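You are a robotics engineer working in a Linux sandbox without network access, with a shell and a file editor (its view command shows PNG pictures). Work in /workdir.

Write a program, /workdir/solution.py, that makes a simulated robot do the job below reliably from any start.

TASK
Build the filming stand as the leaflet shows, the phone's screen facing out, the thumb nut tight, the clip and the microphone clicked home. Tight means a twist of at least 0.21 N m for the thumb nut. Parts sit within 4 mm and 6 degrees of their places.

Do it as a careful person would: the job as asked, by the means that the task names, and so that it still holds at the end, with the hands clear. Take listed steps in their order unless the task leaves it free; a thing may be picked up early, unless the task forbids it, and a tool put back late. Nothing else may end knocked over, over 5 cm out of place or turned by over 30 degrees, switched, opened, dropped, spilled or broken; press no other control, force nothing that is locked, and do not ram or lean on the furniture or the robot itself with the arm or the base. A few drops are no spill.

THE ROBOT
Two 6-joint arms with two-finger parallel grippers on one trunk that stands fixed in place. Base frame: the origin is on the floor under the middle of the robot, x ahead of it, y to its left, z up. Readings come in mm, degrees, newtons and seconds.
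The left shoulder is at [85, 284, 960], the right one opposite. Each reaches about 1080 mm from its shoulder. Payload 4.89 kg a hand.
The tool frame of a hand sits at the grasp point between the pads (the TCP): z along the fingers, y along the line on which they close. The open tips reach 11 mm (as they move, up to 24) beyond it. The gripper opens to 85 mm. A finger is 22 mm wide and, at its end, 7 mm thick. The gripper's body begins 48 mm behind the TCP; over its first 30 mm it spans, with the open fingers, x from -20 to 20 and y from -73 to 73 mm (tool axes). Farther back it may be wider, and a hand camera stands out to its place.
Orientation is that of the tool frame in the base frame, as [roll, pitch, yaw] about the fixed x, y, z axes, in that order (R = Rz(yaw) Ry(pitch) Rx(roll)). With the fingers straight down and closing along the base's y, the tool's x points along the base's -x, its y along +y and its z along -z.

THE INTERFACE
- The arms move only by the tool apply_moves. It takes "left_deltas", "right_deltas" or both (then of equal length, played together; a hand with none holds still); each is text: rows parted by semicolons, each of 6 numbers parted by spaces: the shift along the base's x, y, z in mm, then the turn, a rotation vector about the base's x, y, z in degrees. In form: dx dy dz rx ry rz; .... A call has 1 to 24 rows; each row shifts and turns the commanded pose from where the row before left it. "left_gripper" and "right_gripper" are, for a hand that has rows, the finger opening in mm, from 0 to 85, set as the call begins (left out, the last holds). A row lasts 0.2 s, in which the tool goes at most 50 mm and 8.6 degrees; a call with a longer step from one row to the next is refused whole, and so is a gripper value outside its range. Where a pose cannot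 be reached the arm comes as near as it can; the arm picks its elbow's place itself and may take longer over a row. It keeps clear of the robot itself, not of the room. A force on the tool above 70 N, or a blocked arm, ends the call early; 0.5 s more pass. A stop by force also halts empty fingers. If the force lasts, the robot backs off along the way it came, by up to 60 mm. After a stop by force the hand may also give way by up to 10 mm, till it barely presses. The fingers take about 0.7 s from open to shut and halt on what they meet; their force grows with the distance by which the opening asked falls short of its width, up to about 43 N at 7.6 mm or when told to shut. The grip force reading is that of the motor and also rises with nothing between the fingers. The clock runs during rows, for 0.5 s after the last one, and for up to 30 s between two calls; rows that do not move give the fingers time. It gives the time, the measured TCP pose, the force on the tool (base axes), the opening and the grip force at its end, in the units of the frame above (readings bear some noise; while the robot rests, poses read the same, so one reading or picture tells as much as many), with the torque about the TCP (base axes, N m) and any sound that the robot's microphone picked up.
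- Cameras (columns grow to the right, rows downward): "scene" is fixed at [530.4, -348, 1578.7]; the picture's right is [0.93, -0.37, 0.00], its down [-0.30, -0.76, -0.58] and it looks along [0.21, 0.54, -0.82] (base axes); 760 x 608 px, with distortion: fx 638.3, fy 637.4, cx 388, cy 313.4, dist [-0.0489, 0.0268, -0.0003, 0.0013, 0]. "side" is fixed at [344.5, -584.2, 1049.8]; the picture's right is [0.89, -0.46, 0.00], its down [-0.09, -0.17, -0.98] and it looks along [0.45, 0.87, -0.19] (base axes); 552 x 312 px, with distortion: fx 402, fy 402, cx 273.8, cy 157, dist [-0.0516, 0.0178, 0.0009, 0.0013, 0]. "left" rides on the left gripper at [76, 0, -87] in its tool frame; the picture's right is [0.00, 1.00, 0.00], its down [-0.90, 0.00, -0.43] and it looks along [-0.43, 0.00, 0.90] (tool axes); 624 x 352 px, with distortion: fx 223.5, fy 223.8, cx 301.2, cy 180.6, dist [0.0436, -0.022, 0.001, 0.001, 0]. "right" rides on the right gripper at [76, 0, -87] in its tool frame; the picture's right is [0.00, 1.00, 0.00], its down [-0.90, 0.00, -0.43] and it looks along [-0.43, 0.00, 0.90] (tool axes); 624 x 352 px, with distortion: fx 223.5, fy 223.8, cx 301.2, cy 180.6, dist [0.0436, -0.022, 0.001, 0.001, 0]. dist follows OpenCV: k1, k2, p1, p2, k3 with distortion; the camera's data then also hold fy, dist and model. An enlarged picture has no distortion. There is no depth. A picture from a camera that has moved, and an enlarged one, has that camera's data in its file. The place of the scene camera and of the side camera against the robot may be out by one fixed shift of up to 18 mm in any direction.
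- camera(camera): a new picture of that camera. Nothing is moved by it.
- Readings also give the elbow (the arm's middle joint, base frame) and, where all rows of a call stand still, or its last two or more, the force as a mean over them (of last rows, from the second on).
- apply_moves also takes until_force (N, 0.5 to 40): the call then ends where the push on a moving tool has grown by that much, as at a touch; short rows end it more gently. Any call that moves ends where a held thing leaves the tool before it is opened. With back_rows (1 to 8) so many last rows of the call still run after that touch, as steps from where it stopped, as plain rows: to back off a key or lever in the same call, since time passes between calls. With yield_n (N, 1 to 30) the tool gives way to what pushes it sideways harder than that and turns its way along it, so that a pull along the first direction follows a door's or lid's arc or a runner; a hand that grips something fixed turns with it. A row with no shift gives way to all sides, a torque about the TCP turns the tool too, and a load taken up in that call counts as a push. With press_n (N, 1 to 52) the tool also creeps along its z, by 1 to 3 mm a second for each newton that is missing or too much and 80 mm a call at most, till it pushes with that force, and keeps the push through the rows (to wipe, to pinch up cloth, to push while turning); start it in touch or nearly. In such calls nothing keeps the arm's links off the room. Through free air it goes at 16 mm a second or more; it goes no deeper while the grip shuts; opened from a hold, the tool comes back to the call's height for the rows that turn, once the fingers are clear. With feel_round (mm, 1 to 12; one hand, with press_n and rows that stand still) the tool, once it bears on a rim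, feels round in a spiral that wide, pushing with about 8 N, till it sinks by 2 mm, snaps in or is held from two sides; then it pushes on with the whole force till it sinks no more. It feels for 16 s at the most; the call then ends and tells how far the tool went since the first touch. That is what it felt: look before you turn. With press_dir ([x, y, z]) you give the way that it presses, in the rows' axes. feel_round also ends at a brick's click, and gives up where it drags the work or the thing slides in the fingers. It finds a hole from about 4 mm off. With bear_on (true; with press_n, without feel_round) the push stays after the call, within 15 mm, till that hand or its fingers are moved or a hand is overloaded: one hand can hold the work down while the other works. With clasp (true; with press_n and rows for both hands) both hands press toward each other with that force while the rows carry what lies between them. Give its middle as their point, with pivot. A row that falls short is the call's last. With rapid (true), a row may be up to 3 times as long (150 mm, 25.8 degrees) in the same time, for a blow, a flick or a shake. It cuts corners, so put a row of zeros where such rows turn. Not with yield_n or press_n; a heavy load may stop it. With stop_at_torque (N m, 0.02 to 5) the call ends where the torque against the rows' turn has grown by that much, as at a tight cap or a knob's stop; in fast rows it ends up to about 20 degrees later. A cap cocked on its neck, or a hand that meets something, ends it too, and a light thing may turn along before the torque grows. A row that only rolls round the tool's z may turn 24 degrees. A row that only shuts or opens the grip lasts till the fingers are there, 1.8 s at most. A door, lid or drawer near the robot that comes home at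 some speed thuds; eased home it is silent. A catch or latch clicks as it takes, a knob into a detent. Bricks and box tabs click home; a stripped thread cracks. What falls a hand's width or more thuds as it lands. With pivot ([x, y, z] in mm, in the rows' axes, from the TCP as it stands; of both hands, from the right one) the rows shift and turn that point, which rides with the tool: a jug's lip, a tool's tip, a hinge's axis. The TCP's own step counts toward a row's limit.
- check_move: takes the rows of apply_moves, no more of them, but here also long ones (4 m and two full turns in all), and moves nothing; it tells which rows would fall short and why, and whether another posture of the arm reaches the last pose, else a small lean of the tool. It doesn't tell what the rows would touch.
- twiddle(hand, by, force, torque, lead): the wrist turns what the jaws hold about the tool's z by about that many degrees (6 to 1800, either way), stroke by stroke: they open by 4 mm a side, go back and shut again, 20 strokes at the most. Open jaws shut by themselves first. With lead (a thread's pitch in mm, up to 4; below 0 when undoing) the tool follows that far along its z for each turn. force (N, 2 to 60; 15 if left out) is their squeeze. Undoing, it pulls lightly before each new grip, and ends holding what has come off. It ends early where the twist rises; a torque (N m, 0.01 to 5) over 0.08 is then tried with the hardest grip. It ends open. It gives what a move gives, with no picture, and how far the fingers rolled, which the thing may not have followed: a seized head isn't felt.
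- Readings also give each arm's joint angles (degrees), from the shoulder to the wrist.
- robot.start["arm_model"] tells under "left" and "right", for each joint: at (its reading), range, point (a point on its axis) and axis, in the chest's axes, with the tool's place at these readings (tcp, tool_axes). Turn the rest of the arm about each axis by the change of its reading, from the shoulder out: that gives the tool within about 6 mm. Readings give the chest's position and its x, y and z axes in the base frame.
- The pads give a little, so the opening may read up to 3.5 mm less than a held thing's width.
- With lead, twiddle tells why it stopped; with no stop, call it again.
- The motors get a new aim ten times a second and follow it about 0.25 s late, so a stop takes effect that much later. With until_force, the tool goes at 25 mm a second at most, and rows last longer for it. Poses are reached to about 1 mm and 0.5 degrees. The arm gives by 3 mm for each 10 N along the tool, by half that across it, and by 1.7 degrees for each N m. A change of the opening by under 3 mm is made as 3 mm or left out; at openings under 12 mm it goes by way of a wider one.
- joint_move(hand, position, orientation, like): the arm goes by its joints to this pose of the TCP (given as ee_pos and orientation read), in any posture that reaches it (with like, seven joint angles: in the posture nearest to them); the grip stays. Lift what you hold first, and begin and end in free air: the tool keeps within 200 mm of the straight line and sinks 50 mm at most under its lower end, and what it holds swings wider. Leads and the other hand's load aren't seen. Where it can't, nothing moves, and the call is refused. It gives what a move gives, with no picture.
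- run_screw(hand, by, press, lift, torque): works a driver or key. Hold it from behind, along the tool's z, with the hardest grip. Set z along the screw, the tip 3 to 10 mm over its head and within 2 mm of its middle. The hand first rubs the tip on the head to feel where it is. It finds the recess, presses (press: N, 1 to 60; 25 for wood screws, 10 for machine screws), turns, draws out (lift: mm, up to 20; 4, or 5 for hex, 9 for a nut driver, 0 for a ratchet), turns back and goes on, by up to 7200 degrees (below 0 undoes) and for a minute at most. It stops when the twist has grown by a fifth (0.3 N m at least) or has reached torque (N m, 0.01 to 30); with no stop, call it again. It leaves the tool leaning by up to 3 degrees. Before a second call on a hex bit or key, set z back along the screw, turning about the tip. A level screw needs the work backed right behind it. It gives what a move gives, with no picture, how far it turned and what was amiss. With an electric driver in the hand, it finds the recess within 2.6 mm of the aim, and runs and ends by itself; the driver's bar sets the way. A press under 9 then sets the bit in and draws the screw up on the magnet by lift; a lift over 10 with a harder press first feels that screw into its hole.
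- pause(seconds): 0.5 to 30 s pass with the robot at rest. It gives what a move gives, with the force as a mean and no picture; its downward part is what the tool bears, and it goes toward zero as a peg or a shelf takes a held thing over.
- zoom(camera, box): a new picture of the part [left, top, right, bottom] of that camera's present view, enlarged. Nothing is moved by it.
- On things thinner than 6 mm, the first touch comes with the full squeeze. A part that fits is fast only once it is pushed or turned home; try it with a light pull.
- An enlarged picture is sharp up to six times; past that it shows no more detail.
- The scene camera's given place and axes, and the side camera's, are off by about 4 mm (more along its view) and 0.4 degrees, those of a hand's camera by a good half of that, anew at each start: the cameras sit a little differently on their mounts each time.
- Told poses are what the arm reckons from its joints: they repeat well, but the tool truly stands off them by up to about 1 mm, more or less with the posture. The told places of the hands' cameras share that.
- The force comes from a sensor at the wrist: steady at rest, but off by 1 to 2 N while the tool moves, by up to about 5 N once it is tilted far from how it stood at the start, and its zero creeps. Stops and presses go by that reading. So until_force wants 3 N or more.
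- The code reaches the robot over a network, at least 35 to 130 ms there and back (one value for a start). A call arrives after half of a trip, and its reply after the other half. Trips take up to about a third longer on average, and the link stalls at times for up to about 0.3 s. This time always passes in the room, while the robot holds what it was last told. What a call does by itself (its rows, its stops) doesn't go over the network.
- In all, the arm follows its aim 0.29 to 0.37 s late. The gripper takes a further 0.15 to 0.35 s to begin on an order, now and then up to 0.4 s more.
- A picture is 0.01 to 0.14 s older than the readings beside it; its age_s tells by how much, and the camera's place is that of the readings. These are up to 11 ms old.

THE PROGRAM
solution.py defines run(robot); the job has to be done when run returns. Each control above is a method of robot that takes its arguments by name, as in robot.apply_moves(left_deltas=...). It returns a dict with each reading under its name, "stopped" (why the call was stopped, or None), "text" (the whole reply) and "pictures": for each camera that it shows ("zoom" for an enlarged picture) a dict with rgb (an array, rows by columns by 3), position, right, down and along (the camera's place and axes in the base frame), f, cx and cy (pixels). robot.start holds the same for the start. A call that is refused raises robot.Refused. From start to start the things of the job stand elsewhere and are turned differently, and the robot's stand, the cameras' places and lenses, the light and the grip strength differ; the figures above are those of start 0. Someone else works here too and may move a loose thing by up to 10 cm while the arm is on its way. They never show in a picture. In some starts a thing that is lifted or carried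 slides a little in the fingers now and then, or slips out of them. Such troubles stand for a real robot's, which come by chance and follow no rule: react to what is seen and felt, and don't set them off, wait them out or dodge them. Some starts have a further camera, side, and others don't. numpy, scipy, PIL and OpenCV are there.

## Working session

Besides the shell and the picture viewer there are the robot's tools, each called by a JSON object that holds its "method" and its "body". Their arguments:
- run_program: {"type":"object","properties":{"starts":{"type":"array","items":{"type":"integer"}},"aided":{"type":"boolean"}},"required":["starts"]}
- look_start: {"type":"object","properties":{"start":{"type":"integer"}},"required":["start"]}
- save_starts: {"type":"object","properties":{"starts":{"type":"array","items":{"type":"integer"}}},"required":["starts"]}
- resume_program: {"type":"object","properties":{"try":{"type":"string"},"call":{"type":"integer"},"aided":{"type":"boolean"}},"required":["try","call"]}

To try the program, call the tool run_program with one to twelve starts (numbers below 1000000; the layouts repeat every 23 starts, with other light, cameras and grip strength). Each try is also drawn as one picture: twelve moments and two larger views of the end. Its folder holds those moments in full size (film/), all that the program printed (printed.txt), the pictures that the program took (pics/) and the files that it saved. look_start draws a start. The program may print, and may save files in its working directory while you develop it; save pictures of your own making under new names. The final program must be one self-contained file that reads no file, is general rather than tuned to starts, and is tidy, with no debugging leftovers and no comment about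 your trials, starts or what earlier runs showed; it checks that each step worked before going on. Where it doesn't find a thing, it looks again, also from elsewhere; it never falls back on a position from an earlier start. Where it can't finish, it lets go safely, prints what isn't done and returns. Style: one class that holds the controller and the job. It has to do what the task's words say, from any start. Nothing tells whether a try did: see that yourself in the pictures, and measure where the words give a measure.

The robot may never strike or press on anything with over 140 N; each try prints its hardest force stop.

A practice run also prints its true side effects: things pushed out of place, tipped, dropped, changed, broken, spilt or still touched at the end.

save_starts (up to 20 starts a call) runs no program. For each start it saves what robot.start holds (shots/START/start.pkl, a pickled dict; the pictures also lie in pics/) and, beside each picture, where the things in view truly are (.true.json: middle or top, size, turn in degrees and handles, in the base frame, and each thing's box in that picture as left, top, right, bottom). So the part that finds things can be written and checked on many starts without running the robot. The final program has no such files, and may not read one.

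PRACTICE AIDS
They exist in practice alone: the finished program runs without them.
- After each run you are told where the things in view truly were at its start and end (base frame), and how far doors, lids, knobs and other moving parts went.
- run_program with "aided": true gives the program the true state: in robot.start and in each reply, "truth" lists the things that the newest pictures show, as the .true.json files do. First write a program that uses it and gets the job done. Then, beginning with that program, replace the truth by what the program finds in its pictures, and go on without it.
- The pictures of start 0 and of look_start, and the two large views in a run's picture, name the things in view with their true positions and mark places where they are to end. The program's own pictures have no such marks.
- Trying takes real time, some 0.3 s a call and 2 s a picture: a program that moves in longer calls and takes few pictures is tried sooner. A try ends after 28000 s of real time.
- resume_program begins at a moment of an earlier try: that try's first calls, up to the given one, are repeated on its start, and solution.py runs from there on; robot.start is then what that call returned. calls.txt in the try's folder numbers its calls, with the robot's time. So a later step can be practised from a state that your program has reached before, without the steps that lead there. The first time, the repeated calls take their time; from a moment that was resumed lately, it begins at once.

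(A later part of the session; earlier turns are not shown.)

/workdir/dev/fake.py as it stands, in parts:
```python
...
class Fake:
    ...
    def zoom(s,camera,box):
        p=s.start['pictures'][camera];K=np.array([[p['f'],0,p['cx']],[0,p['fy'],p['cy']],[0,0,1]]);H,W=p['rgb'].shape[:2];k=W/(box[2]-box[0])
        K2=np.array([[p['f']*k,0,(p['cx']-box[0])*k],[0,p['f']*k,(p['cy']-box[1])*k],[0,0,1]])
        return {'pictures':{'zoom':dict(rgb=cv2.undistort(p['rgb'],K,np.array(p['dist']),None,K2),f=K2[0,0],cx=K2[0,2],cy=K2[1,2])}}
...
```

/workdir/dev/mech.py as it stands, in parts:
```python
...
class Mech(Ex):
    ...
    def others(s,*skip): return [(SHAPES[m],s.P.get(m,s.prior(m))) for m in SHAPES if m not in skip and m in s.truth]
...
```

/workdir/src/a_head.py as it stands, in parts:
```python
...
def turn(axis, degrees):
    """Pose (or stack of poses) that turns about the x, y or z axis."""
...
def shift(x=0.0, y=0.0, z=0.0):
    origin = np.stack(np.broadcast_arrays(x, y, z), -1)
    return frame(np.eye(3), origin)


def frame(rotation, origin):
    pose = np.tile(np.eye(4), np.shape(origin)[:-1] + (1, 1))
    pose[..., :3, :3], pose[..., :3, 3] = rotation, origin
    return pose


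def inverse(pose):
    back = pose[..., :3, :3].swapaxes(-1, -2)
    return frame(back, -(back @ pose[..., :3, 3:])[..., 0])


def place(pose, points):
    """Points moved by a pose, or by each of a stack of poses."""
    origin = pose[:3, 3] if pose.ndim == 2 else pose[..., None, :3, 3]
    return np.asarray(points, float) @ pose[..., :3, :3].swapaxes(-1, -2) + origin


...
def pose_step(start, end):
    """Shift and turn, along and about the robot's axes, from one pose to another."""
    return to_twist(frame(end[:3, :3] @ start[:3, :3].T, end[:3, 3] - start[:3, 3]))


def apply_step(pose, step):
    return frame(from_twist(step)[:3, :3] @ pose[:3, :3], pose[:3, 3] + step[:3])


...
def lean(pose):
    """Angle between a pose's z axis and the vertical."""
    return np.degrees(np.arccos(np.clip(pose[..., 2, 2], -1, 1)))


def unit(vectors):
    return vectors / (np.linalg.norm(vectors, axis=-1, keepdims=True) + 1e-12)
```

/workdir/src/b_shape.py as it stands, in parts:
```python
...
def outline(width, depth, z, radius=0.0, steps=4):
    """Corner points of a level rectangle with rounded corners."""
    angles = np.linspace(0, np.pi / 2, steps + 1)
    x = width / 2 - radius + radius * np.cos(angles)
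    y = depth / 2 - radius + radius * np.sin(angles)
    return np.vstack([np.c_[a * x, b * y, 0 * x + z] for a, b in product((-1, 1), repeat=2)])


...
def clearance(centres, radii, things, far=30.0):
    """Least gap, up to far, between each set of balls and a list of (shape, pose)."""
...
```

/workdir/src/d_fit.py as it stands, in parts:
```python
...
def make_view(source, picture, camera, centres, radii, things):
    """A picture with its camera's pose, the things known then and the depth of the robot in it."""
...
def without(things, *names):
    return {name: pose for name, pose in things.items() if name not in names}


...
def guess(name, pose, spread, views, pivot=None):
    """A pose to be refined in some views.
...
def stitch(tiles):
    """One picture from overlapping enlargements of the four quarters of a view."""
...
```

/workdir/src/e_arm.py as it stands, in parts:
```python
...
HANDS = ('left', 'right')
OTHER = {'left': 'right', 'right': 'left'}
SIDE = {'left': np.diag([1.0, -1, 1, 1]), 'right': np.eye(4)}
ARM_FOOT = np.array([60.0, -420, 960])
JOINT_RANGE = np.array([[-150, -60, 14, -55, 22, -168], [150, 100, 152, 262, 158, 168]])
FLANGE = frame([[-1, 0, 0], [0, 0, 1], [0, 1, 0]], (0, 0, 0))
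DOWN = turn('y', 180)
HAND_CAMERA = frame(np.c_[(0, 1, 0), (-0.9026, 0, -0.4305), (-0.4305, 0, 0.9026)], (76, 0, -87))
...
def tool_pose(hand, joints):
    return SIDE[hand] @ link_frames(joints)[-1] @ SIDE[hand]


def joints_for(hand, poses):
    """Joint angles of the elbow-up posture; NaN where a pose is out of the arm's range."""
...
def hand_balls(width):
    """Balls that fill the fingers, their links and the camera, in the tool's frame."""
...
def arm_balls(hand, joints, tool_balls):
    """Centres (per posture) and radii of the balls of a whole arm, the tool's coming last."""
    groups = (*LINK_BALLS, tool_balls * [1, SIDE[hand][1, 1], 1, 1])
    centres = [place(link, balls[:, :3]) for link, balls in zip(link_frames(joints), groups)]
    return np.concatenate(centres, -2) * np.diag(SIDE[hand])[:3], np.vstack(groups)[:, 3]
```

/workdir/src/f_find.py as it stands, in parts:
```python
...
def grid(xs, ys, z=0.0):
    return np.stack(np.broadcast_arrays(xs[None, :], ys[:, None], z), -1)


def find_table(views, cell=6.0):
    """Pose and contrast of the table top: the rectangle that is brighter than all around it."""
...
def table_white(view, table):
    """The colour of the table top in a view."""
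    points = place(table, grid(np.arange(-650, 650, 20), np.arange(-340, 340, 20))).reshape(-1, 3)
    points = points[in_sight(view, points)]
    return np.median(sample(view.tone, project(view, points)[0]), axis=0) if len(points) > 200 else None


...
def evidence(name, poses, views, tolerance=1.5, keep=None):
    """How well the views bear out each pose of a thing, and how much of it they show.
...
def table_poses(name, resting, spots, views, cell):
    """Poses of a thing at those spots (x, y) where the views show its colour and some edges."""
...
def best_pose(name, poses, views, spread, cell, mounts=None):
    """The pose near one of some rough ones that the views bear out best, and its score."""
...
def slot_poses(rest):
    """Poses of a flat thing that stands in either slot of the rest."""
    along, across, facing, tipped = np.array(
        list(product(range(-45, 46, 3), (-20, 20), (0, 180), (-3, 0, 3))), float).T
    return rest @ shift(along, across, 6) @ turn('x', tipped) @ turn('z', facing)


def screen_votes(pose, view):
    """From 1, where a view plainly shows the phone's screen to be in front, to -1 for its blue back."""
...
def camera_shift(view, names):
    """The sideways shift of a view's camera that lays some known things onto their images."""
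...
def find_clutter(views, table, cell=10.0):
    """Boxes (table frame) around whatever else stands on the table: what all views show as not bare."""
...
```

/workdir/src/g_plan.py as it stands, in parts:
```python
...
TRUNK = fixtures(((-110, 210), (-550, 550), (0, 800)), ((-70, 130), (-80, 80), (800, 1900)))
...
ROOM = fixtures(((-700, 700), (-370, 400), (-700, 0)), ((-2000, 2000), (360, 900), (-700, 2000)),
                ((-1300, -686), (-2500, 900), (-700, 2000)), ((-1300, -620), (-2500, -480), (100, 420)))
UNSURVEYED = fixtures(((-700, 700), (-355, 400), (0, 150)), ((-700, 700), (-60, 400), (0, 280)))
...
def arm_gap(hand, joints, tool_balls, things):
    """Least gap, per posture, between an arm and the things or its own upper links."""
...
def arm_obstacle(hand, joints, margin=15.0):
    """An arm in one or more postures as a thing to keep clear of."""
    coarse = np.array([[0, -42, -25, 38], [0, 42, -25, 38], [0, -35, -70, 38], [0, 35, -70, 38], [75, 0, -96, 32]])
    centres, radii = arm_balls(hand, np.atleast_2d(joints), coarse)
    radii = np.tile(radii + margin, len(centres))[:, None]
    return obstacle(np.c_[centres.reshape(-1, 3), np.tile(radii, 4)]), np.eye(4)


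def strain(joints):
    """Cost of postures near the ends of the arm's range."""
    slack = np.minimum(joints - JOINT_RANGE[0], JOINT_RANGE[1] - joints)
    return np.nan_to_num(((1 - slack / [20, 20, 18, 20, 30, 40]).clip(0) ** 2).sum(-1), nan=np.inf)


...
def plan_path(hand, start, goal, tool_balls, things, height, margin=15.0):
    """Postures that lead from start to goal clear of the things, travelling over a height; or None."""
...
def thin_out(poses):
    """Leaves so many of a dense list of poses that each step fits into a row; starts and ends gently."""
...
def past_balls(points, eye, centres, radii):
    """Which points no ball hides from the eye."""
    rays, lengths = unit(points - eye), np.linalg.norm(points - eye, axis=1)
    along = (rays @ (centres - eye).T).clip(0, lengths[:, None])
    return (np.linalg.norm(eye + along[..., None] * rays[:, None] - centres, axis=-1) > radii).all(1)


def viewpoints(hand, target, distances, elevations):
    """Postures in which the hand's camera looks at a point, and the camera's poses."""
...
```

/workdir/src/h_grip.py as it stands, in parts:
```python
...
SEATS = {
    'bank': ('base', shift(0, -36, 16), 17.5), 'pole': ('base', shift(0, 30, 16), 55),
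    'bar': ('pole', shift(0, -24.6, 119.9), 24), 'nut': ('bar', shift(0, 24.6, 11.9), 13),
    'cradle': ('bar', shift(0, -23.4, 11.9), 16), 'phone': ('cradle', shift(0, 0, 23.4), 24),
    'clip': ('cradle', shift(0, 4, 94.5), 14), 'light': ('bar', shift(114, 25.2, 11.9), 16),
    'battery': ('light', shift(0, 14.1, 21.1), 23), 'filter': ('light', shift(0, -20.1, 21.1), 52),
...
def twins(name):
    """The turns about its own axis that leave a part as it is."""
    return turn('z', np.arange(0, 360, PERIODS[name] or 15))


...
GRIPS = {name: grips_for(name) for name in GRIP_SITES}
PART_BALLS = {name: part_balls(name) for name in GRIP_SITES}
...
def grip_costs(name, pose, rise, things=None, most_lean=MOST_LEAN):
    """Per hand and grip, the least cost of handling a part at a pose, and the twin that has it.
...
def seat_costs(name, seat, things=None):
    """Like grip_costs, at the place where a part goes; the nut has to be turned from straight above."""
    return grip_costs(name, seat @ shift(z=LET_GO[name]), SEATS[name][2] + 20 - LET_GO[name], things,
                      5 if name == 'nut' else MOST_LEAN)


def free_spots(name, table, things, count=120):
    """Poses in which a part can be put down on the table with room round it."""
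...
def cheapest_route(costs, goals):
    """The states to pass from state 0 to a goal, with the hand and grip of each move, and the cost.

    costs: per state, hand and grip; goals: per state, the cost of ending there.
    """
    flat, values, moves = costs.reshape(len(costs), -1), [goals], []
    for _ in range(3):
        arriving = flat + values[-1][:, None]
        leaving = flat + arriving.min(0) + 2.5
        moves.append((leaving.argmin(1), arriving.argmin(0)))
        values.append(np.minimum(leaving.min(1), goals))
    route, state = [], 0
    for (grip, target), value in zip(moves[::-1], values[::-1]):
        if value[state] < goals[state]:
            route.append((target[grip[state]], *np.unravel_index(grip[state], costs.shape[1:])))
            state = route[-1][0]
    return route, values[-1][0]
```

```bash
cd /workdir && sed -i 's/\[150, 100, 152, 262, 158, 168\]/[150, 100, 157, 262, 158, 168]/' src/e_arm.py && python - <<'EOF'
p='src/g_plan.py'; s=open(p).read()
s=s.replace('''    rays, lengths = unit(points - eye), np.linalg.norm(points - eye, axis=1)
''','''    outside = np.linalg.norm(centres - eye, axis=1) > radii
    centres, radii = centres[outside], radii[outside]
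    rays, lengths = unit(points - eye), np.linalg.norm(points - eye, axis=1)
''')
s+='''

def parking_postures(hand):
    """Postures with the tool hanging down beside or before the shoulder."""
    x, y, z = np.array(list(product((200, 300, 400, 500), (-150, -300, -450, -600, -750), (1050, 1170, 1290))), float).T
    joints = joints_for(hand, SIDE[hand] @ shift(x, y, z) @ DOWN @ SIDE[hand])
    return joints[~np.isnan(joints[:, 0])]
'''
open(p,'w').write(s)
p='src/h_grip.py'; s=open(p).read()
s=s.replace('''    """The states to pass from state 0 to a goal, with the hand and grip of each move, and the cost.

    costs: per state, hand and grip; goals: per state, the cost of ending there.
    """''','''    """The moves (state reached, hand, grip) that lead from state 0 to the best end, and their cost.

    costs: per state, hand and grip; goals: per state, the cost of ending there.
    """''')
open(p,'w').write(s)
EOF
cat > src/z_job.py <<'EOF'


# ---------------------------------------------------------------- the job

SEARCH_ORDER = ('leaflet', 'base', 'bar', 'rest', 'phone', 'filter', 'bank', 'cradle', 'battery', 'foam',
                'nut', 'clip', 'mic', 'light', 'pole')
# How far a camera's pose may be off: as told, once it is calibrated, and against its own hand.
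AS_TOLD = {'left': (2, 2, 4.5, 0.2, 0.2, 0.2), 'right': (2, 2, 4.5, 0.2, 0.2, 0.2), 'scene': (4, 4, 12, 0.3, 0.3, 0.3)}
CALIBRATED = dict.fromkeys(AS_TOLD, (1.5, 1.5, 2, 0.12, 0.12, 0.12))
OWN_CAMERA = (0.6, 0.6, 1.0, 0.08, 0.08, 0.08)
# How far a part's pose may be off: in the fingers (tool axes), and on the stand.
IN_HAND = (2.5, 0.3, 2.5, 0.4, 4, 0.5)
ON_STAND = (2, 2, 0.7, 0.4, 0.4, 1.5)
FOUND = 0.33
LIFT = 45.0
GIVE = np.array([0.15, 0.15, 0.35])
SNAP_FITS = ('clip', 'mic')
NUT_TORQUE = 0.3


class StandBuilder:
    """Controls the robot and builds the stand."""

    def __init__(self, robot):
        self.robot, self.reading = robot, robot.start
        self.lenses = robot.start['pictures']
        self.mount_errors = dict.fromkeys(AS_TOLD, np.eye(4))
        self.whites = dict.fromkeys(AS_TOLD, np.array([180.0, 169, 150]))
        self.table = None
        self.things = {}
        self.clutter = []
        self.mounted = []
        self.held = None
        self.clicked = False

    # ---- readings and simple moves

    def call(self, control, **arguments):
        self.reading = getattr(self.robot, control)(**arguments)
        self.clicked |= any(sound in self.reading['text'] for sound in ('heard: snap', 'heard: click'))
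        return self.reading['stopped']

    def tool(self, hand):
        rotation = Rotation.from_euler('xyz', self.reading[hand + '_orientation'], degrees=True)
        return frame(rotation.as_matrix(), self.reading[hand + '_ee_pos'])

    def joints(self, hand):
        return np.delete(self.reading[hand + '_joint angles'], 2)

    def width(self, hand):
        return float(np.clip(self.reading[hand + '_width'], 0, 85))

    def force(self, hand):
        return np.array(self.reading[hand + '_wrist_force'])

    def rows(self, hand, steps, **options):
        text = '; '.join(' '.join(f'{number:.3f}' for number in step) for step in steps)
        return self.call('apply_moves', **{hand + '_deltas': text}, **options)

    def nudge(self, hand, way, **options):
        return self.rows(hand, [np.r_[way, 0, 0, 0] / 2] * 2, **options)

    def follow(self, hand, poses, **options):
        """Leads the tool through poses, one row each; returns why it was stopped, if it was."""
        for first in range(0, len(poses), 24):
            path = [self.tool(hand), *poses[first:first + 24]]
            steps = np.array([pose_step(start, end) for start, end in zip(path, path[1:])])
            if np.linalg.norm(steps[0, :3]) > 49 or np.linalg.norm(steps[0, 3:]) > 8.5:
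                return 'the tool is off its path'
            stopped = self.rows(hand, steps, **options)
            if stopped:
                return stopped
        return None

    def line(self, hand, goal, pace=15.0, **options):
        """Moves the tool straight to a pose, by pace (mm) a row."""
        start = self.tool(hand)
        step = pose_step(start, goal)
        count = int(max(np.linalg.norm(step[:3]) / pace, np.linalg.norm(step[3:]) / 5)) + 1
        return self.follow(hand, [apply_step(start, step * (i + 1) / count) for i in range(count)], **options)

    def settle(self, hand, goal):
        """Works off the small sideways error that friction in the joints leaves."""
        for _ in range(5):
            error = goal[:3, 3] - self.tool(hand)[:3, 3]
            if np.hypot(*error[:2]) < 0.35:
                return
            self.nudge(hand, 0.6 * error)

    def ease(self, hand, free):
        """Gives way till the force on the tool is about what it was in free air."""
        for _ in range(3):
            extra = self.force(hand) - free
            if np.linalg.norm(extra) < 4:
                return
            self.nudge(hand, 0.8 * GIVE * extra)

    def grip(self, hand, opening):
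        """Sets the fingers' opening and waits till they stand."""
        self.rows(hand, np.zeros((4, 6)), **{hand + '_gripper': float(opening)})
        for _ in range(3):
            before = self.width(hand)
            if abs(before - opening) < 1 or self.reading[hand + '_finger_force'] > 25:
                return
            self.call('pause', seconds=0.5)
            if abs(self.width(hand) - before) < 0.3:
                return

    # ---- moving through the room

    def known(self):
        """The poses of all things, a held one included."""
        if self.held is None:
            return dict(self.things)
        return self.things | {self.held.name: self.tool(self.held.hand) @ inverse(self.held.grip)}

    def tool_balls(self, hand):
        balls = hand_balls(self.width(hand))
        if self.held is None or self.held.hand != hand:
            return balls
        part = PART_BALLS[self.held.name]
        return np.vstack([np.c_[place(inverse(self.held.grip), part[:, :3]), part[:, 3]], balls])

    def robot_balls(self):
        balls = [arm_balls(hand, self.joints(hand), hand_balls(self.width(hand))) for hand in HANDS]
        return tuple(map(np.concatenate, zip(*balls)))

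    def obstacles(self, things):
        """The room and some things in it, as a list of (shape, pose)."""
        return ([(shape, np.eye(4)) for shape in TRUNK] + [(shape, self.table) for shape in ROOM + self.clutter]
                + [(SHAPES[name], pose) for name, pose in things.items()])

    def surroundings(self, hand, others=()):
        """All that an arm has to keep clear of; others are postures that the other arm is going to take."""
        postures = [self.joints(OTHER[hand]), *others]
        return self.obstacles(self.things) + [arm_obstacle(OTHER[hand], postures)]

    def travel(self, hand, goal):
        """Takes an arm to a posture through free air; tells whether it got there."""
        path = plan_path(hand, self.joints(hand), goal, self.tool_balls(hand), self.surroundings(hand),
                         TABLE_HEIGHT + 165)
        if path is None or self.follow(hand, thin_out(tool_pose(hand, path))):
            return False
        return np.linalg.norm(self.tool(hand)[:3, 3] - tool_pose(hand, goal)[:3, 3]) < 10

    def park(self, hand, others=()):
        """Takes an arm well out of the way."""
        postures = parking_postures(hand)
        postures = postures[arm_gap(hand, postures, self.tool_balls(hand), self.surroundings(hand, others)) > 25]
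        outward = (tool_pose(hand, postures) @ SIDE[hand])[:, 1, 3] * SIDE[hand][1, 1]
        costs = strain(postures) + np.abs(postures - self.joints(hand)).sum(1) / 300 + np.abs(outward + 520) / 150
        return any(self.travel(hand, postures[i]) for i in np.argsort(costs)[:4])

    def reach(self, hand, pose):
        """Takes the tool to a pose through free air, parking the other arm if it is in the way."""
        goal = joints_for(hand, pose)
        if np.isnan(goal[0]):
            return False
        if clearance(*arm_balls(hand, goal, self.tool_balls(hand)), self.surroundings(hand)[-1:]) > 15:
            if self.travel(hand, goal):
                return True
        self.park(OTHER[hand], np.linspace(self.joints(hand), goal, 4)[1:])
        return self.travel(hand, goal)

    # ---- pictures

    def camera(self, source):
        lens = self.lenses[source]
        if source in HANDS:
            return self.tool(source) @ HAND_CAMERA @ self.mount_errors[source]
        return frame(np.c_[lens['right'], lens['down'], lens['along']], lens['position']) @ self.mount_errors[source]

    def view(self, source, boxes):
        """A view made of enlargements of some boxes, given as fractions of the camera's picture."""
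        size = np.tile(self.lenses[source]['rgb'].shape[1::-1], 2)
        tiles = [self.robot.zoom(camera=source, box=[round(float(v), 1) for v in box * size])['pictures']['zoom']
                 for box in np.asarray(boxes)]
        view = make_view(source, stitch(tiles) if len(tiles) > 1 else tiles[0], self.camera(source),
                         *self.robot_balls(), self.known())
        white = None if self.table is None else table_white(view, self.table)
        view.white = self.whites[source] if white is None else white
        return view

    def panorama(self, source):
        return self.view(source, [(x, y, x + 0.52, y + 0.52) for x, y in product((0, 0.48), repeat=2)])

    def close_views(self, points, sources=tuple(AS_TOLD)):
        """An enlarged view of some points from each camera that has them in sight."""
        views = []
        for source in sources:
            camera = self.camera(source)
            spots = picture_spots(self.lenses[source], place(inverse(camera), points))
            seen = ((spots > 0) & (spots < 1)).all(1) & past_balls(points, camera[:3, 3], *self.robot_balls())
            if seen.mean() > 0.25:
                low, high = spots[seen].min(0), spots[seen].max(0)
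                half = np.clip(0.57 * (high - low).max(), 1 / 12, 0.5)
                middle = ((low + high) / 2).clip(half, 1 - half)
                views.append(self.view(source, [np.r_[middle - half, middle + half]]))
        return views

    def go_and_watch(self, hand, points, distances, elevations, shunned=(), others=()):
        """Takes a hand to where its camera sees most of some points, from another side than some shunned eyes.

        others: postures that the other arm is going to take, the first one while it is watched.
        """
        target, now = points.mean(0), self.joints(hand)
        postures, cameras = viewpoints(hand, target, distances, elevations)
        postures, cameras = np.vstack([[now], postures]), np.vstack([[self.camera(hand)], cameras])
        eyes, spots = cameras[:, :3, 3], picture_spots(self.lenses[hand], place(inverse(cameras), points))
        seen = ((spots > 0.05) & (spots < (0.95, 0.85))).all(-1)
        costs = (strain(postures) + np.abs(postures - now).sum(1) / 500
                 + np.linalg.norm(eyes - target, axis=1) / 400 + 4 * (1 - seen.mean(1)))
        costs[0] -= 0.2
        for eye in shunned:
            costs += 5 * np.exp(-np.linalg.norm(unit(eyes - target) - unit(eye - target), axis=1) / 0.25)
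        best = np.argsort(costs)[:900]
        best = best[arm_gap(hand, postures[best], self.tool_balls(hand), self.surroundings(hand, others)) > 25][:80]
        other = OTHER[hand]
        balls = arm_balls(other, others[0] if len(others) else self.joints(other), hand_balls(self.width(other)))
        for i in best:
            costs[i] += 4 * np.mean(seen[i] & ~past_balls(points, eyes[i], *balls))
        return any(i == 0 or self.travel(hand, postures[i]) for i in sorted(best, key=costs.__getitem__)[:4])

    # ---- finding the parts

    def survey(self):
        """Finds the table and looks it over from several sides."""
        views = [self.panorama(source) for source in ('scene', *HANDS)]
        self.table = find_table(views)[0]
        self.clutter = UNSURVEYED
        for hand, across in zip(HANDS, (-400, 0)):
            area = grid(np.linspace(-280, 280, 6) + across, np.linspace(-330, 150, 5)).reshape(-1, 3)
            for _ in range(2):
                eyes = [view.camera[:3, 3] for view in views if view.source in HANDS]
                if self.go_and_watch(hand, place(self.table, area), (400, 470, 550, 650), (45, 55, 65, 75, 85), eyes):
                    views.append(self.panorama(hand))
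        return views

    def search(self, name, views, around=None, radius=0.0, fallen=False, mounts=None):
        """The best pose for a thing on the table, or near a point of it, and its score."""
        cell = 10.0 if name == 'leaflet' else 5.0 if around is None else 4.0
        spots = place(self.table, grid(np.arange(-670, 670, cell), np.arange(-355, 355, cell))).reshape(-1, 3)[:, :2]
        if around is not None:
            spots = spots[np.linalg.norm(spots - around[:2], axis=1) < radius]
        found = [(None, 0.0)]
        for resting in RESTING[name] if fallen else AS_LAID_OUT.get(name, [np.eye(4)]):
            poses = table_poses(name, resting, spots, views, cell)
            found.append(best_pose(name, poses, views, play(name, resting), cell, mounts))
        if name in SLOT_PARTS and 'rest' in self.things:
            found.append(best_pose(name, slot_poses(self.things['rest']), views, SLOTTED, 3.0, mounts))
        return max(found, key=lambda result: result[1])

    def calibrate(self, views):
        """Fits the cameras' mounting errors together with the poses of the things found so far."""
        guesses = [guess(name, pose, play(name, pose), views) for name, pose in without(self.things, 'leaflet').items()]
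        errors = fit(guesses, AS_TOLD, reach=4)
        self.things.update({item.name: item.pose for item in guesses})
        self.correct(views, errors)

    def correct(self, views, errors):
        for source, error in errors.items():
            self.mount_errors[source] = self.mount_errors[source] @ error
            for view in views:
                if view.source == source:
                    view.camera = view.camera @ error

    def take_stock(self, views):
        """Finds the parts and all else on the table, and calibrates the cameras by them."""
        for source in AS_TOLD:
            whites = [table_white(view, self.table) for view in views if view.source == source]
            whites = [white for white in whites if white is not None]
            if whites:
                self.whites[source] = np.median(whites, axis=0)
        for view in views:
            view.things, view.white = self.things, self.whites[view.source]
        fixed, views = views[0], views[:0:-1]
        for name in SEARCH_ORDER:
            pose, score = self.search(name, views, mounts=AS_TOLD if name in SEARCH_ORDER[:3] else None)
            if score > FOUND:
                self.things[name] = pose
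            if name == 'rest':
                self.calibrate(views)
            if name == 'clip':
                self.correct([fixed], {'scene': camera_shift(fixed, without(self.things, 'leaflet'))})
                views.append(fixed)
                self.calibrate(views)
        self.calibrate(views)
        self.clutter = find_clutter(views, self.table)

    def look_for(self, name, around=None):
        """Looks from new sides for a part that isn't where it was thought to be, in any pose."""
        self.things.pop(name, None)
        views = []
        middles = [around] * 2 if around is not None else []
        for middle in middles + [place(self.table, (x, -130, 0)) for x in (-430, -150, 130, -430, -150, 130)]:
            area = grid(np.linspace(-130, 130, 4) + middle[0], np.linspace(-130, 130, 4) + middle[1], TABLE_HEIGHT)
            hands = sorted(HANDS, key=lambda hand: np.linalg.norm(place(SIDE[hand], ARM_FOOT) - middle))
            eyes = [view.camera[:3, 3] for view in views]
            for hand in hands:
                if self.go_and_watch(hand, area.reshape(-1, 3), (280, 350, 430, 550), (40, 55, 70, 85), eyes):
                    views.insert(0, self.panorama(hand))
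                    break
            if len(views) >= 2:
                near = around if len(views) == 2 else None
                pose, score = self.search(name, views[:4], near, 250, fallen=True)
                if score > FOUND + 0.1:
                    self.things[name] = pose
                    return
        raise RuntimeError(f'the {name} is nowhere to be seen')

    def notice_changes(self, hand, name):
        """Checks a part and its neighbours from above; tells whether any of them has been moved."""
        views, here, changed = [self.view(hand, [(0, 0, 1, 1)])], self.things[name][:3, 3], False
        for other in SEARCH_ORDER[1:]:
            pose = self.things.get(other)
            if pose is None or other in self.mounted or (other == 'base' and self.mounted):
                continue
            (score,), (shown,) = evidence(other, pose[None], views, 3.0)
            if other == name or (np.linalg.norm(pose[:3, 3] - here) < 220 and shown > 0.3 and score < 0.35):
                found, merit = self.search(other, views, place(pose, CORES[other][0]), 125)
                if merit > FOUND + 0.1 and evidence(other, found[None], views, 3.0)[0][0] > score + 0.12:
                    self.things[other] = views[0].things[other] = found
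                    changed = True
        return changed

    def face_phone(self):
        """Makes sure which face of the phone is its screen."""
        pose, votes = self.things['phone'], 0.0
        face = place(pose, grid(np.linspace(-66, 66, 4), np.array([30, 60.0])).reshape(-1, 3)[:, [0, 2, 1]])
        eyes = list(place(pose, [(300, 0, 200), (-300, 0, 200), (200, 0, 300), (-200, 0, 300), (0, 0, 300)]))
        hands = sorted(HANDS, key=lambda hand: np.linalg.norm(place(SIDE[hand], ARM_FOOT) - pose[:3, 3]))
        for hand in hands[0], *hands, *hands:
            if self.go_and_watch(hand, face, (250, 330, 430), (25, 35, 45), eyes):
                view = self.view(hand, [(0, 0, 1, 1)])
                eyes.append(view.camera[:3, 3])
                votes += screen_votes(pose, view)
                if abs(votes) > 0.45:
                    break
        self.things['phone'] = pose if votes >= 0 else pose @ turn('z', 180)

    # ---- planning

    def layout_before(self, name, things):
        """The other things as they will stand when a part's turn comes, and that part's place."""
        things = dict(things)
        for part, (parent, seat, _) in SEATS.items():
            if part == name:
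                return self.obstacles(without(things, name)), things[parent] @ seat
            if part not in self.mounted:
                things[part] = things[parent] @ seat

    def plan(self, name, hand, index, taking, leaving, spot=None):
        """A move of a part by one of its grips, turned by a twin at either end."""
        grips = GRIPS[name]
        return SimpleNamespace(
            name=name, hand=HANDS[hand], width=grips.width[index], back=grips.back[index], spot=spot,
            take=twins(name)[taking[hand, index]] @ grips.pose[index],
            leave=twins(name)[leaving[hand, index]] @ grips.pose[index])

    def next_move(self, name):
        """The move of a part to its seat, or else to a spot from which its seat is easier to reach."""
        later, seat = self.layout_before(name, self.things)
        now, here = self.obstacles(without(self.things, name)), self.things[name]
        seating, seat_twins = seat_costs(name, seat, later)
        taking, take_twins = grip_costs(name, here, LIFT, later)
        direct = taking + seating
        if direct.min() > seating.min() + 4:
            both = now + later[len(TRUNK + ROOM + self.clutter):]
            states = [here] + free_spots(name, self.table, both[len(TRUNK) + 1:])
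            tables = [grip_costs(name, pose, LIFT, None if i else now) for i, pose in enumerate(states)]
            unsteady = np.array([2.0 * (lean(pose) > 10) for pose in states])
            checked = {0}
            for _ in range(60):
                costs = np.array([table[0] for table in tables]) + unsteady[:, None, None]
                goals = np.r_[direct.min() + unsteady[0], (costs[1:] + seating).min((1, 2))]
                route = cheapest_route(costs, goals)[0]
                if not route:
                    break
                if checked >= {state for state, _, _ in route}:
                    state, hand, index = route[0]
                    return self.plan(name, hand, index, tables[0][1], tables[state][1], states[state])
                for state, _, _ in route:
                    tables[state] = grip_costs(name, states[state], LIFT, both)
                    checked.add(state)
        if np.isfinite(direct.min()):
            return self.plan(name, *np.unravel_index(direct.argmin(), direct.shape), take_twins, seat_twins)
        return None

    def site_cost(self, base, takings):
        """How hard the whole job is with the base at a pose."""
        total = 0.0
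        for name, taking in takings.items():
            later, seat = self.layout_before(name, self.things | {'base': base})
            seating = seat_costs(name, seat, later)[0]
            detour = np.inf if name in SLOT_PARTS else seating.min() + 4
            total += min((taking + seating).min(), detour, 30) ** 2
        return total ** 0.5

    def base_move(self):
        """The shortest move of the base that brings all seats within easy reach; None if it stands well."""
        base, room = self.things['base'], self.obstacles(without(self.things, 'base'))
        takings = {name: grip_costs(name, self.things[name], LIFT, self.obstacles(without(self.things, name)))[0]
                   for name in SEATS}
        best, least = None, self.site_cost(base, takings)
        if least < 12:
            return None
        steps = np.r_[-160:-49:20, -40:41:10, 60:161:20]
        x, y, yaw = np.array(list(product(steps, steps, (0, -12, 12, -25, 25, -50, 50, -90, 90, 180))), float).T
        sites = shift(x, y) @ base @ turn('z', yaw)
        efforts = 1 + np.hypot(x, y) / 60 + np.abs(yaw) / 40 + 2 * ((np.hypot(x, y) > 45) | (np.abs(yaw) > 25))
        rims = place(sites, outline(160, 125, 9, 18, 2) * [[[1, 1, 1]], [[0, 1, 1]], [[1, 0, 1]], [[0.5, 1, 1]]]
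                     .__class__ and BASE_RIM)
        return best
EOF
```

```text
(no output)
```

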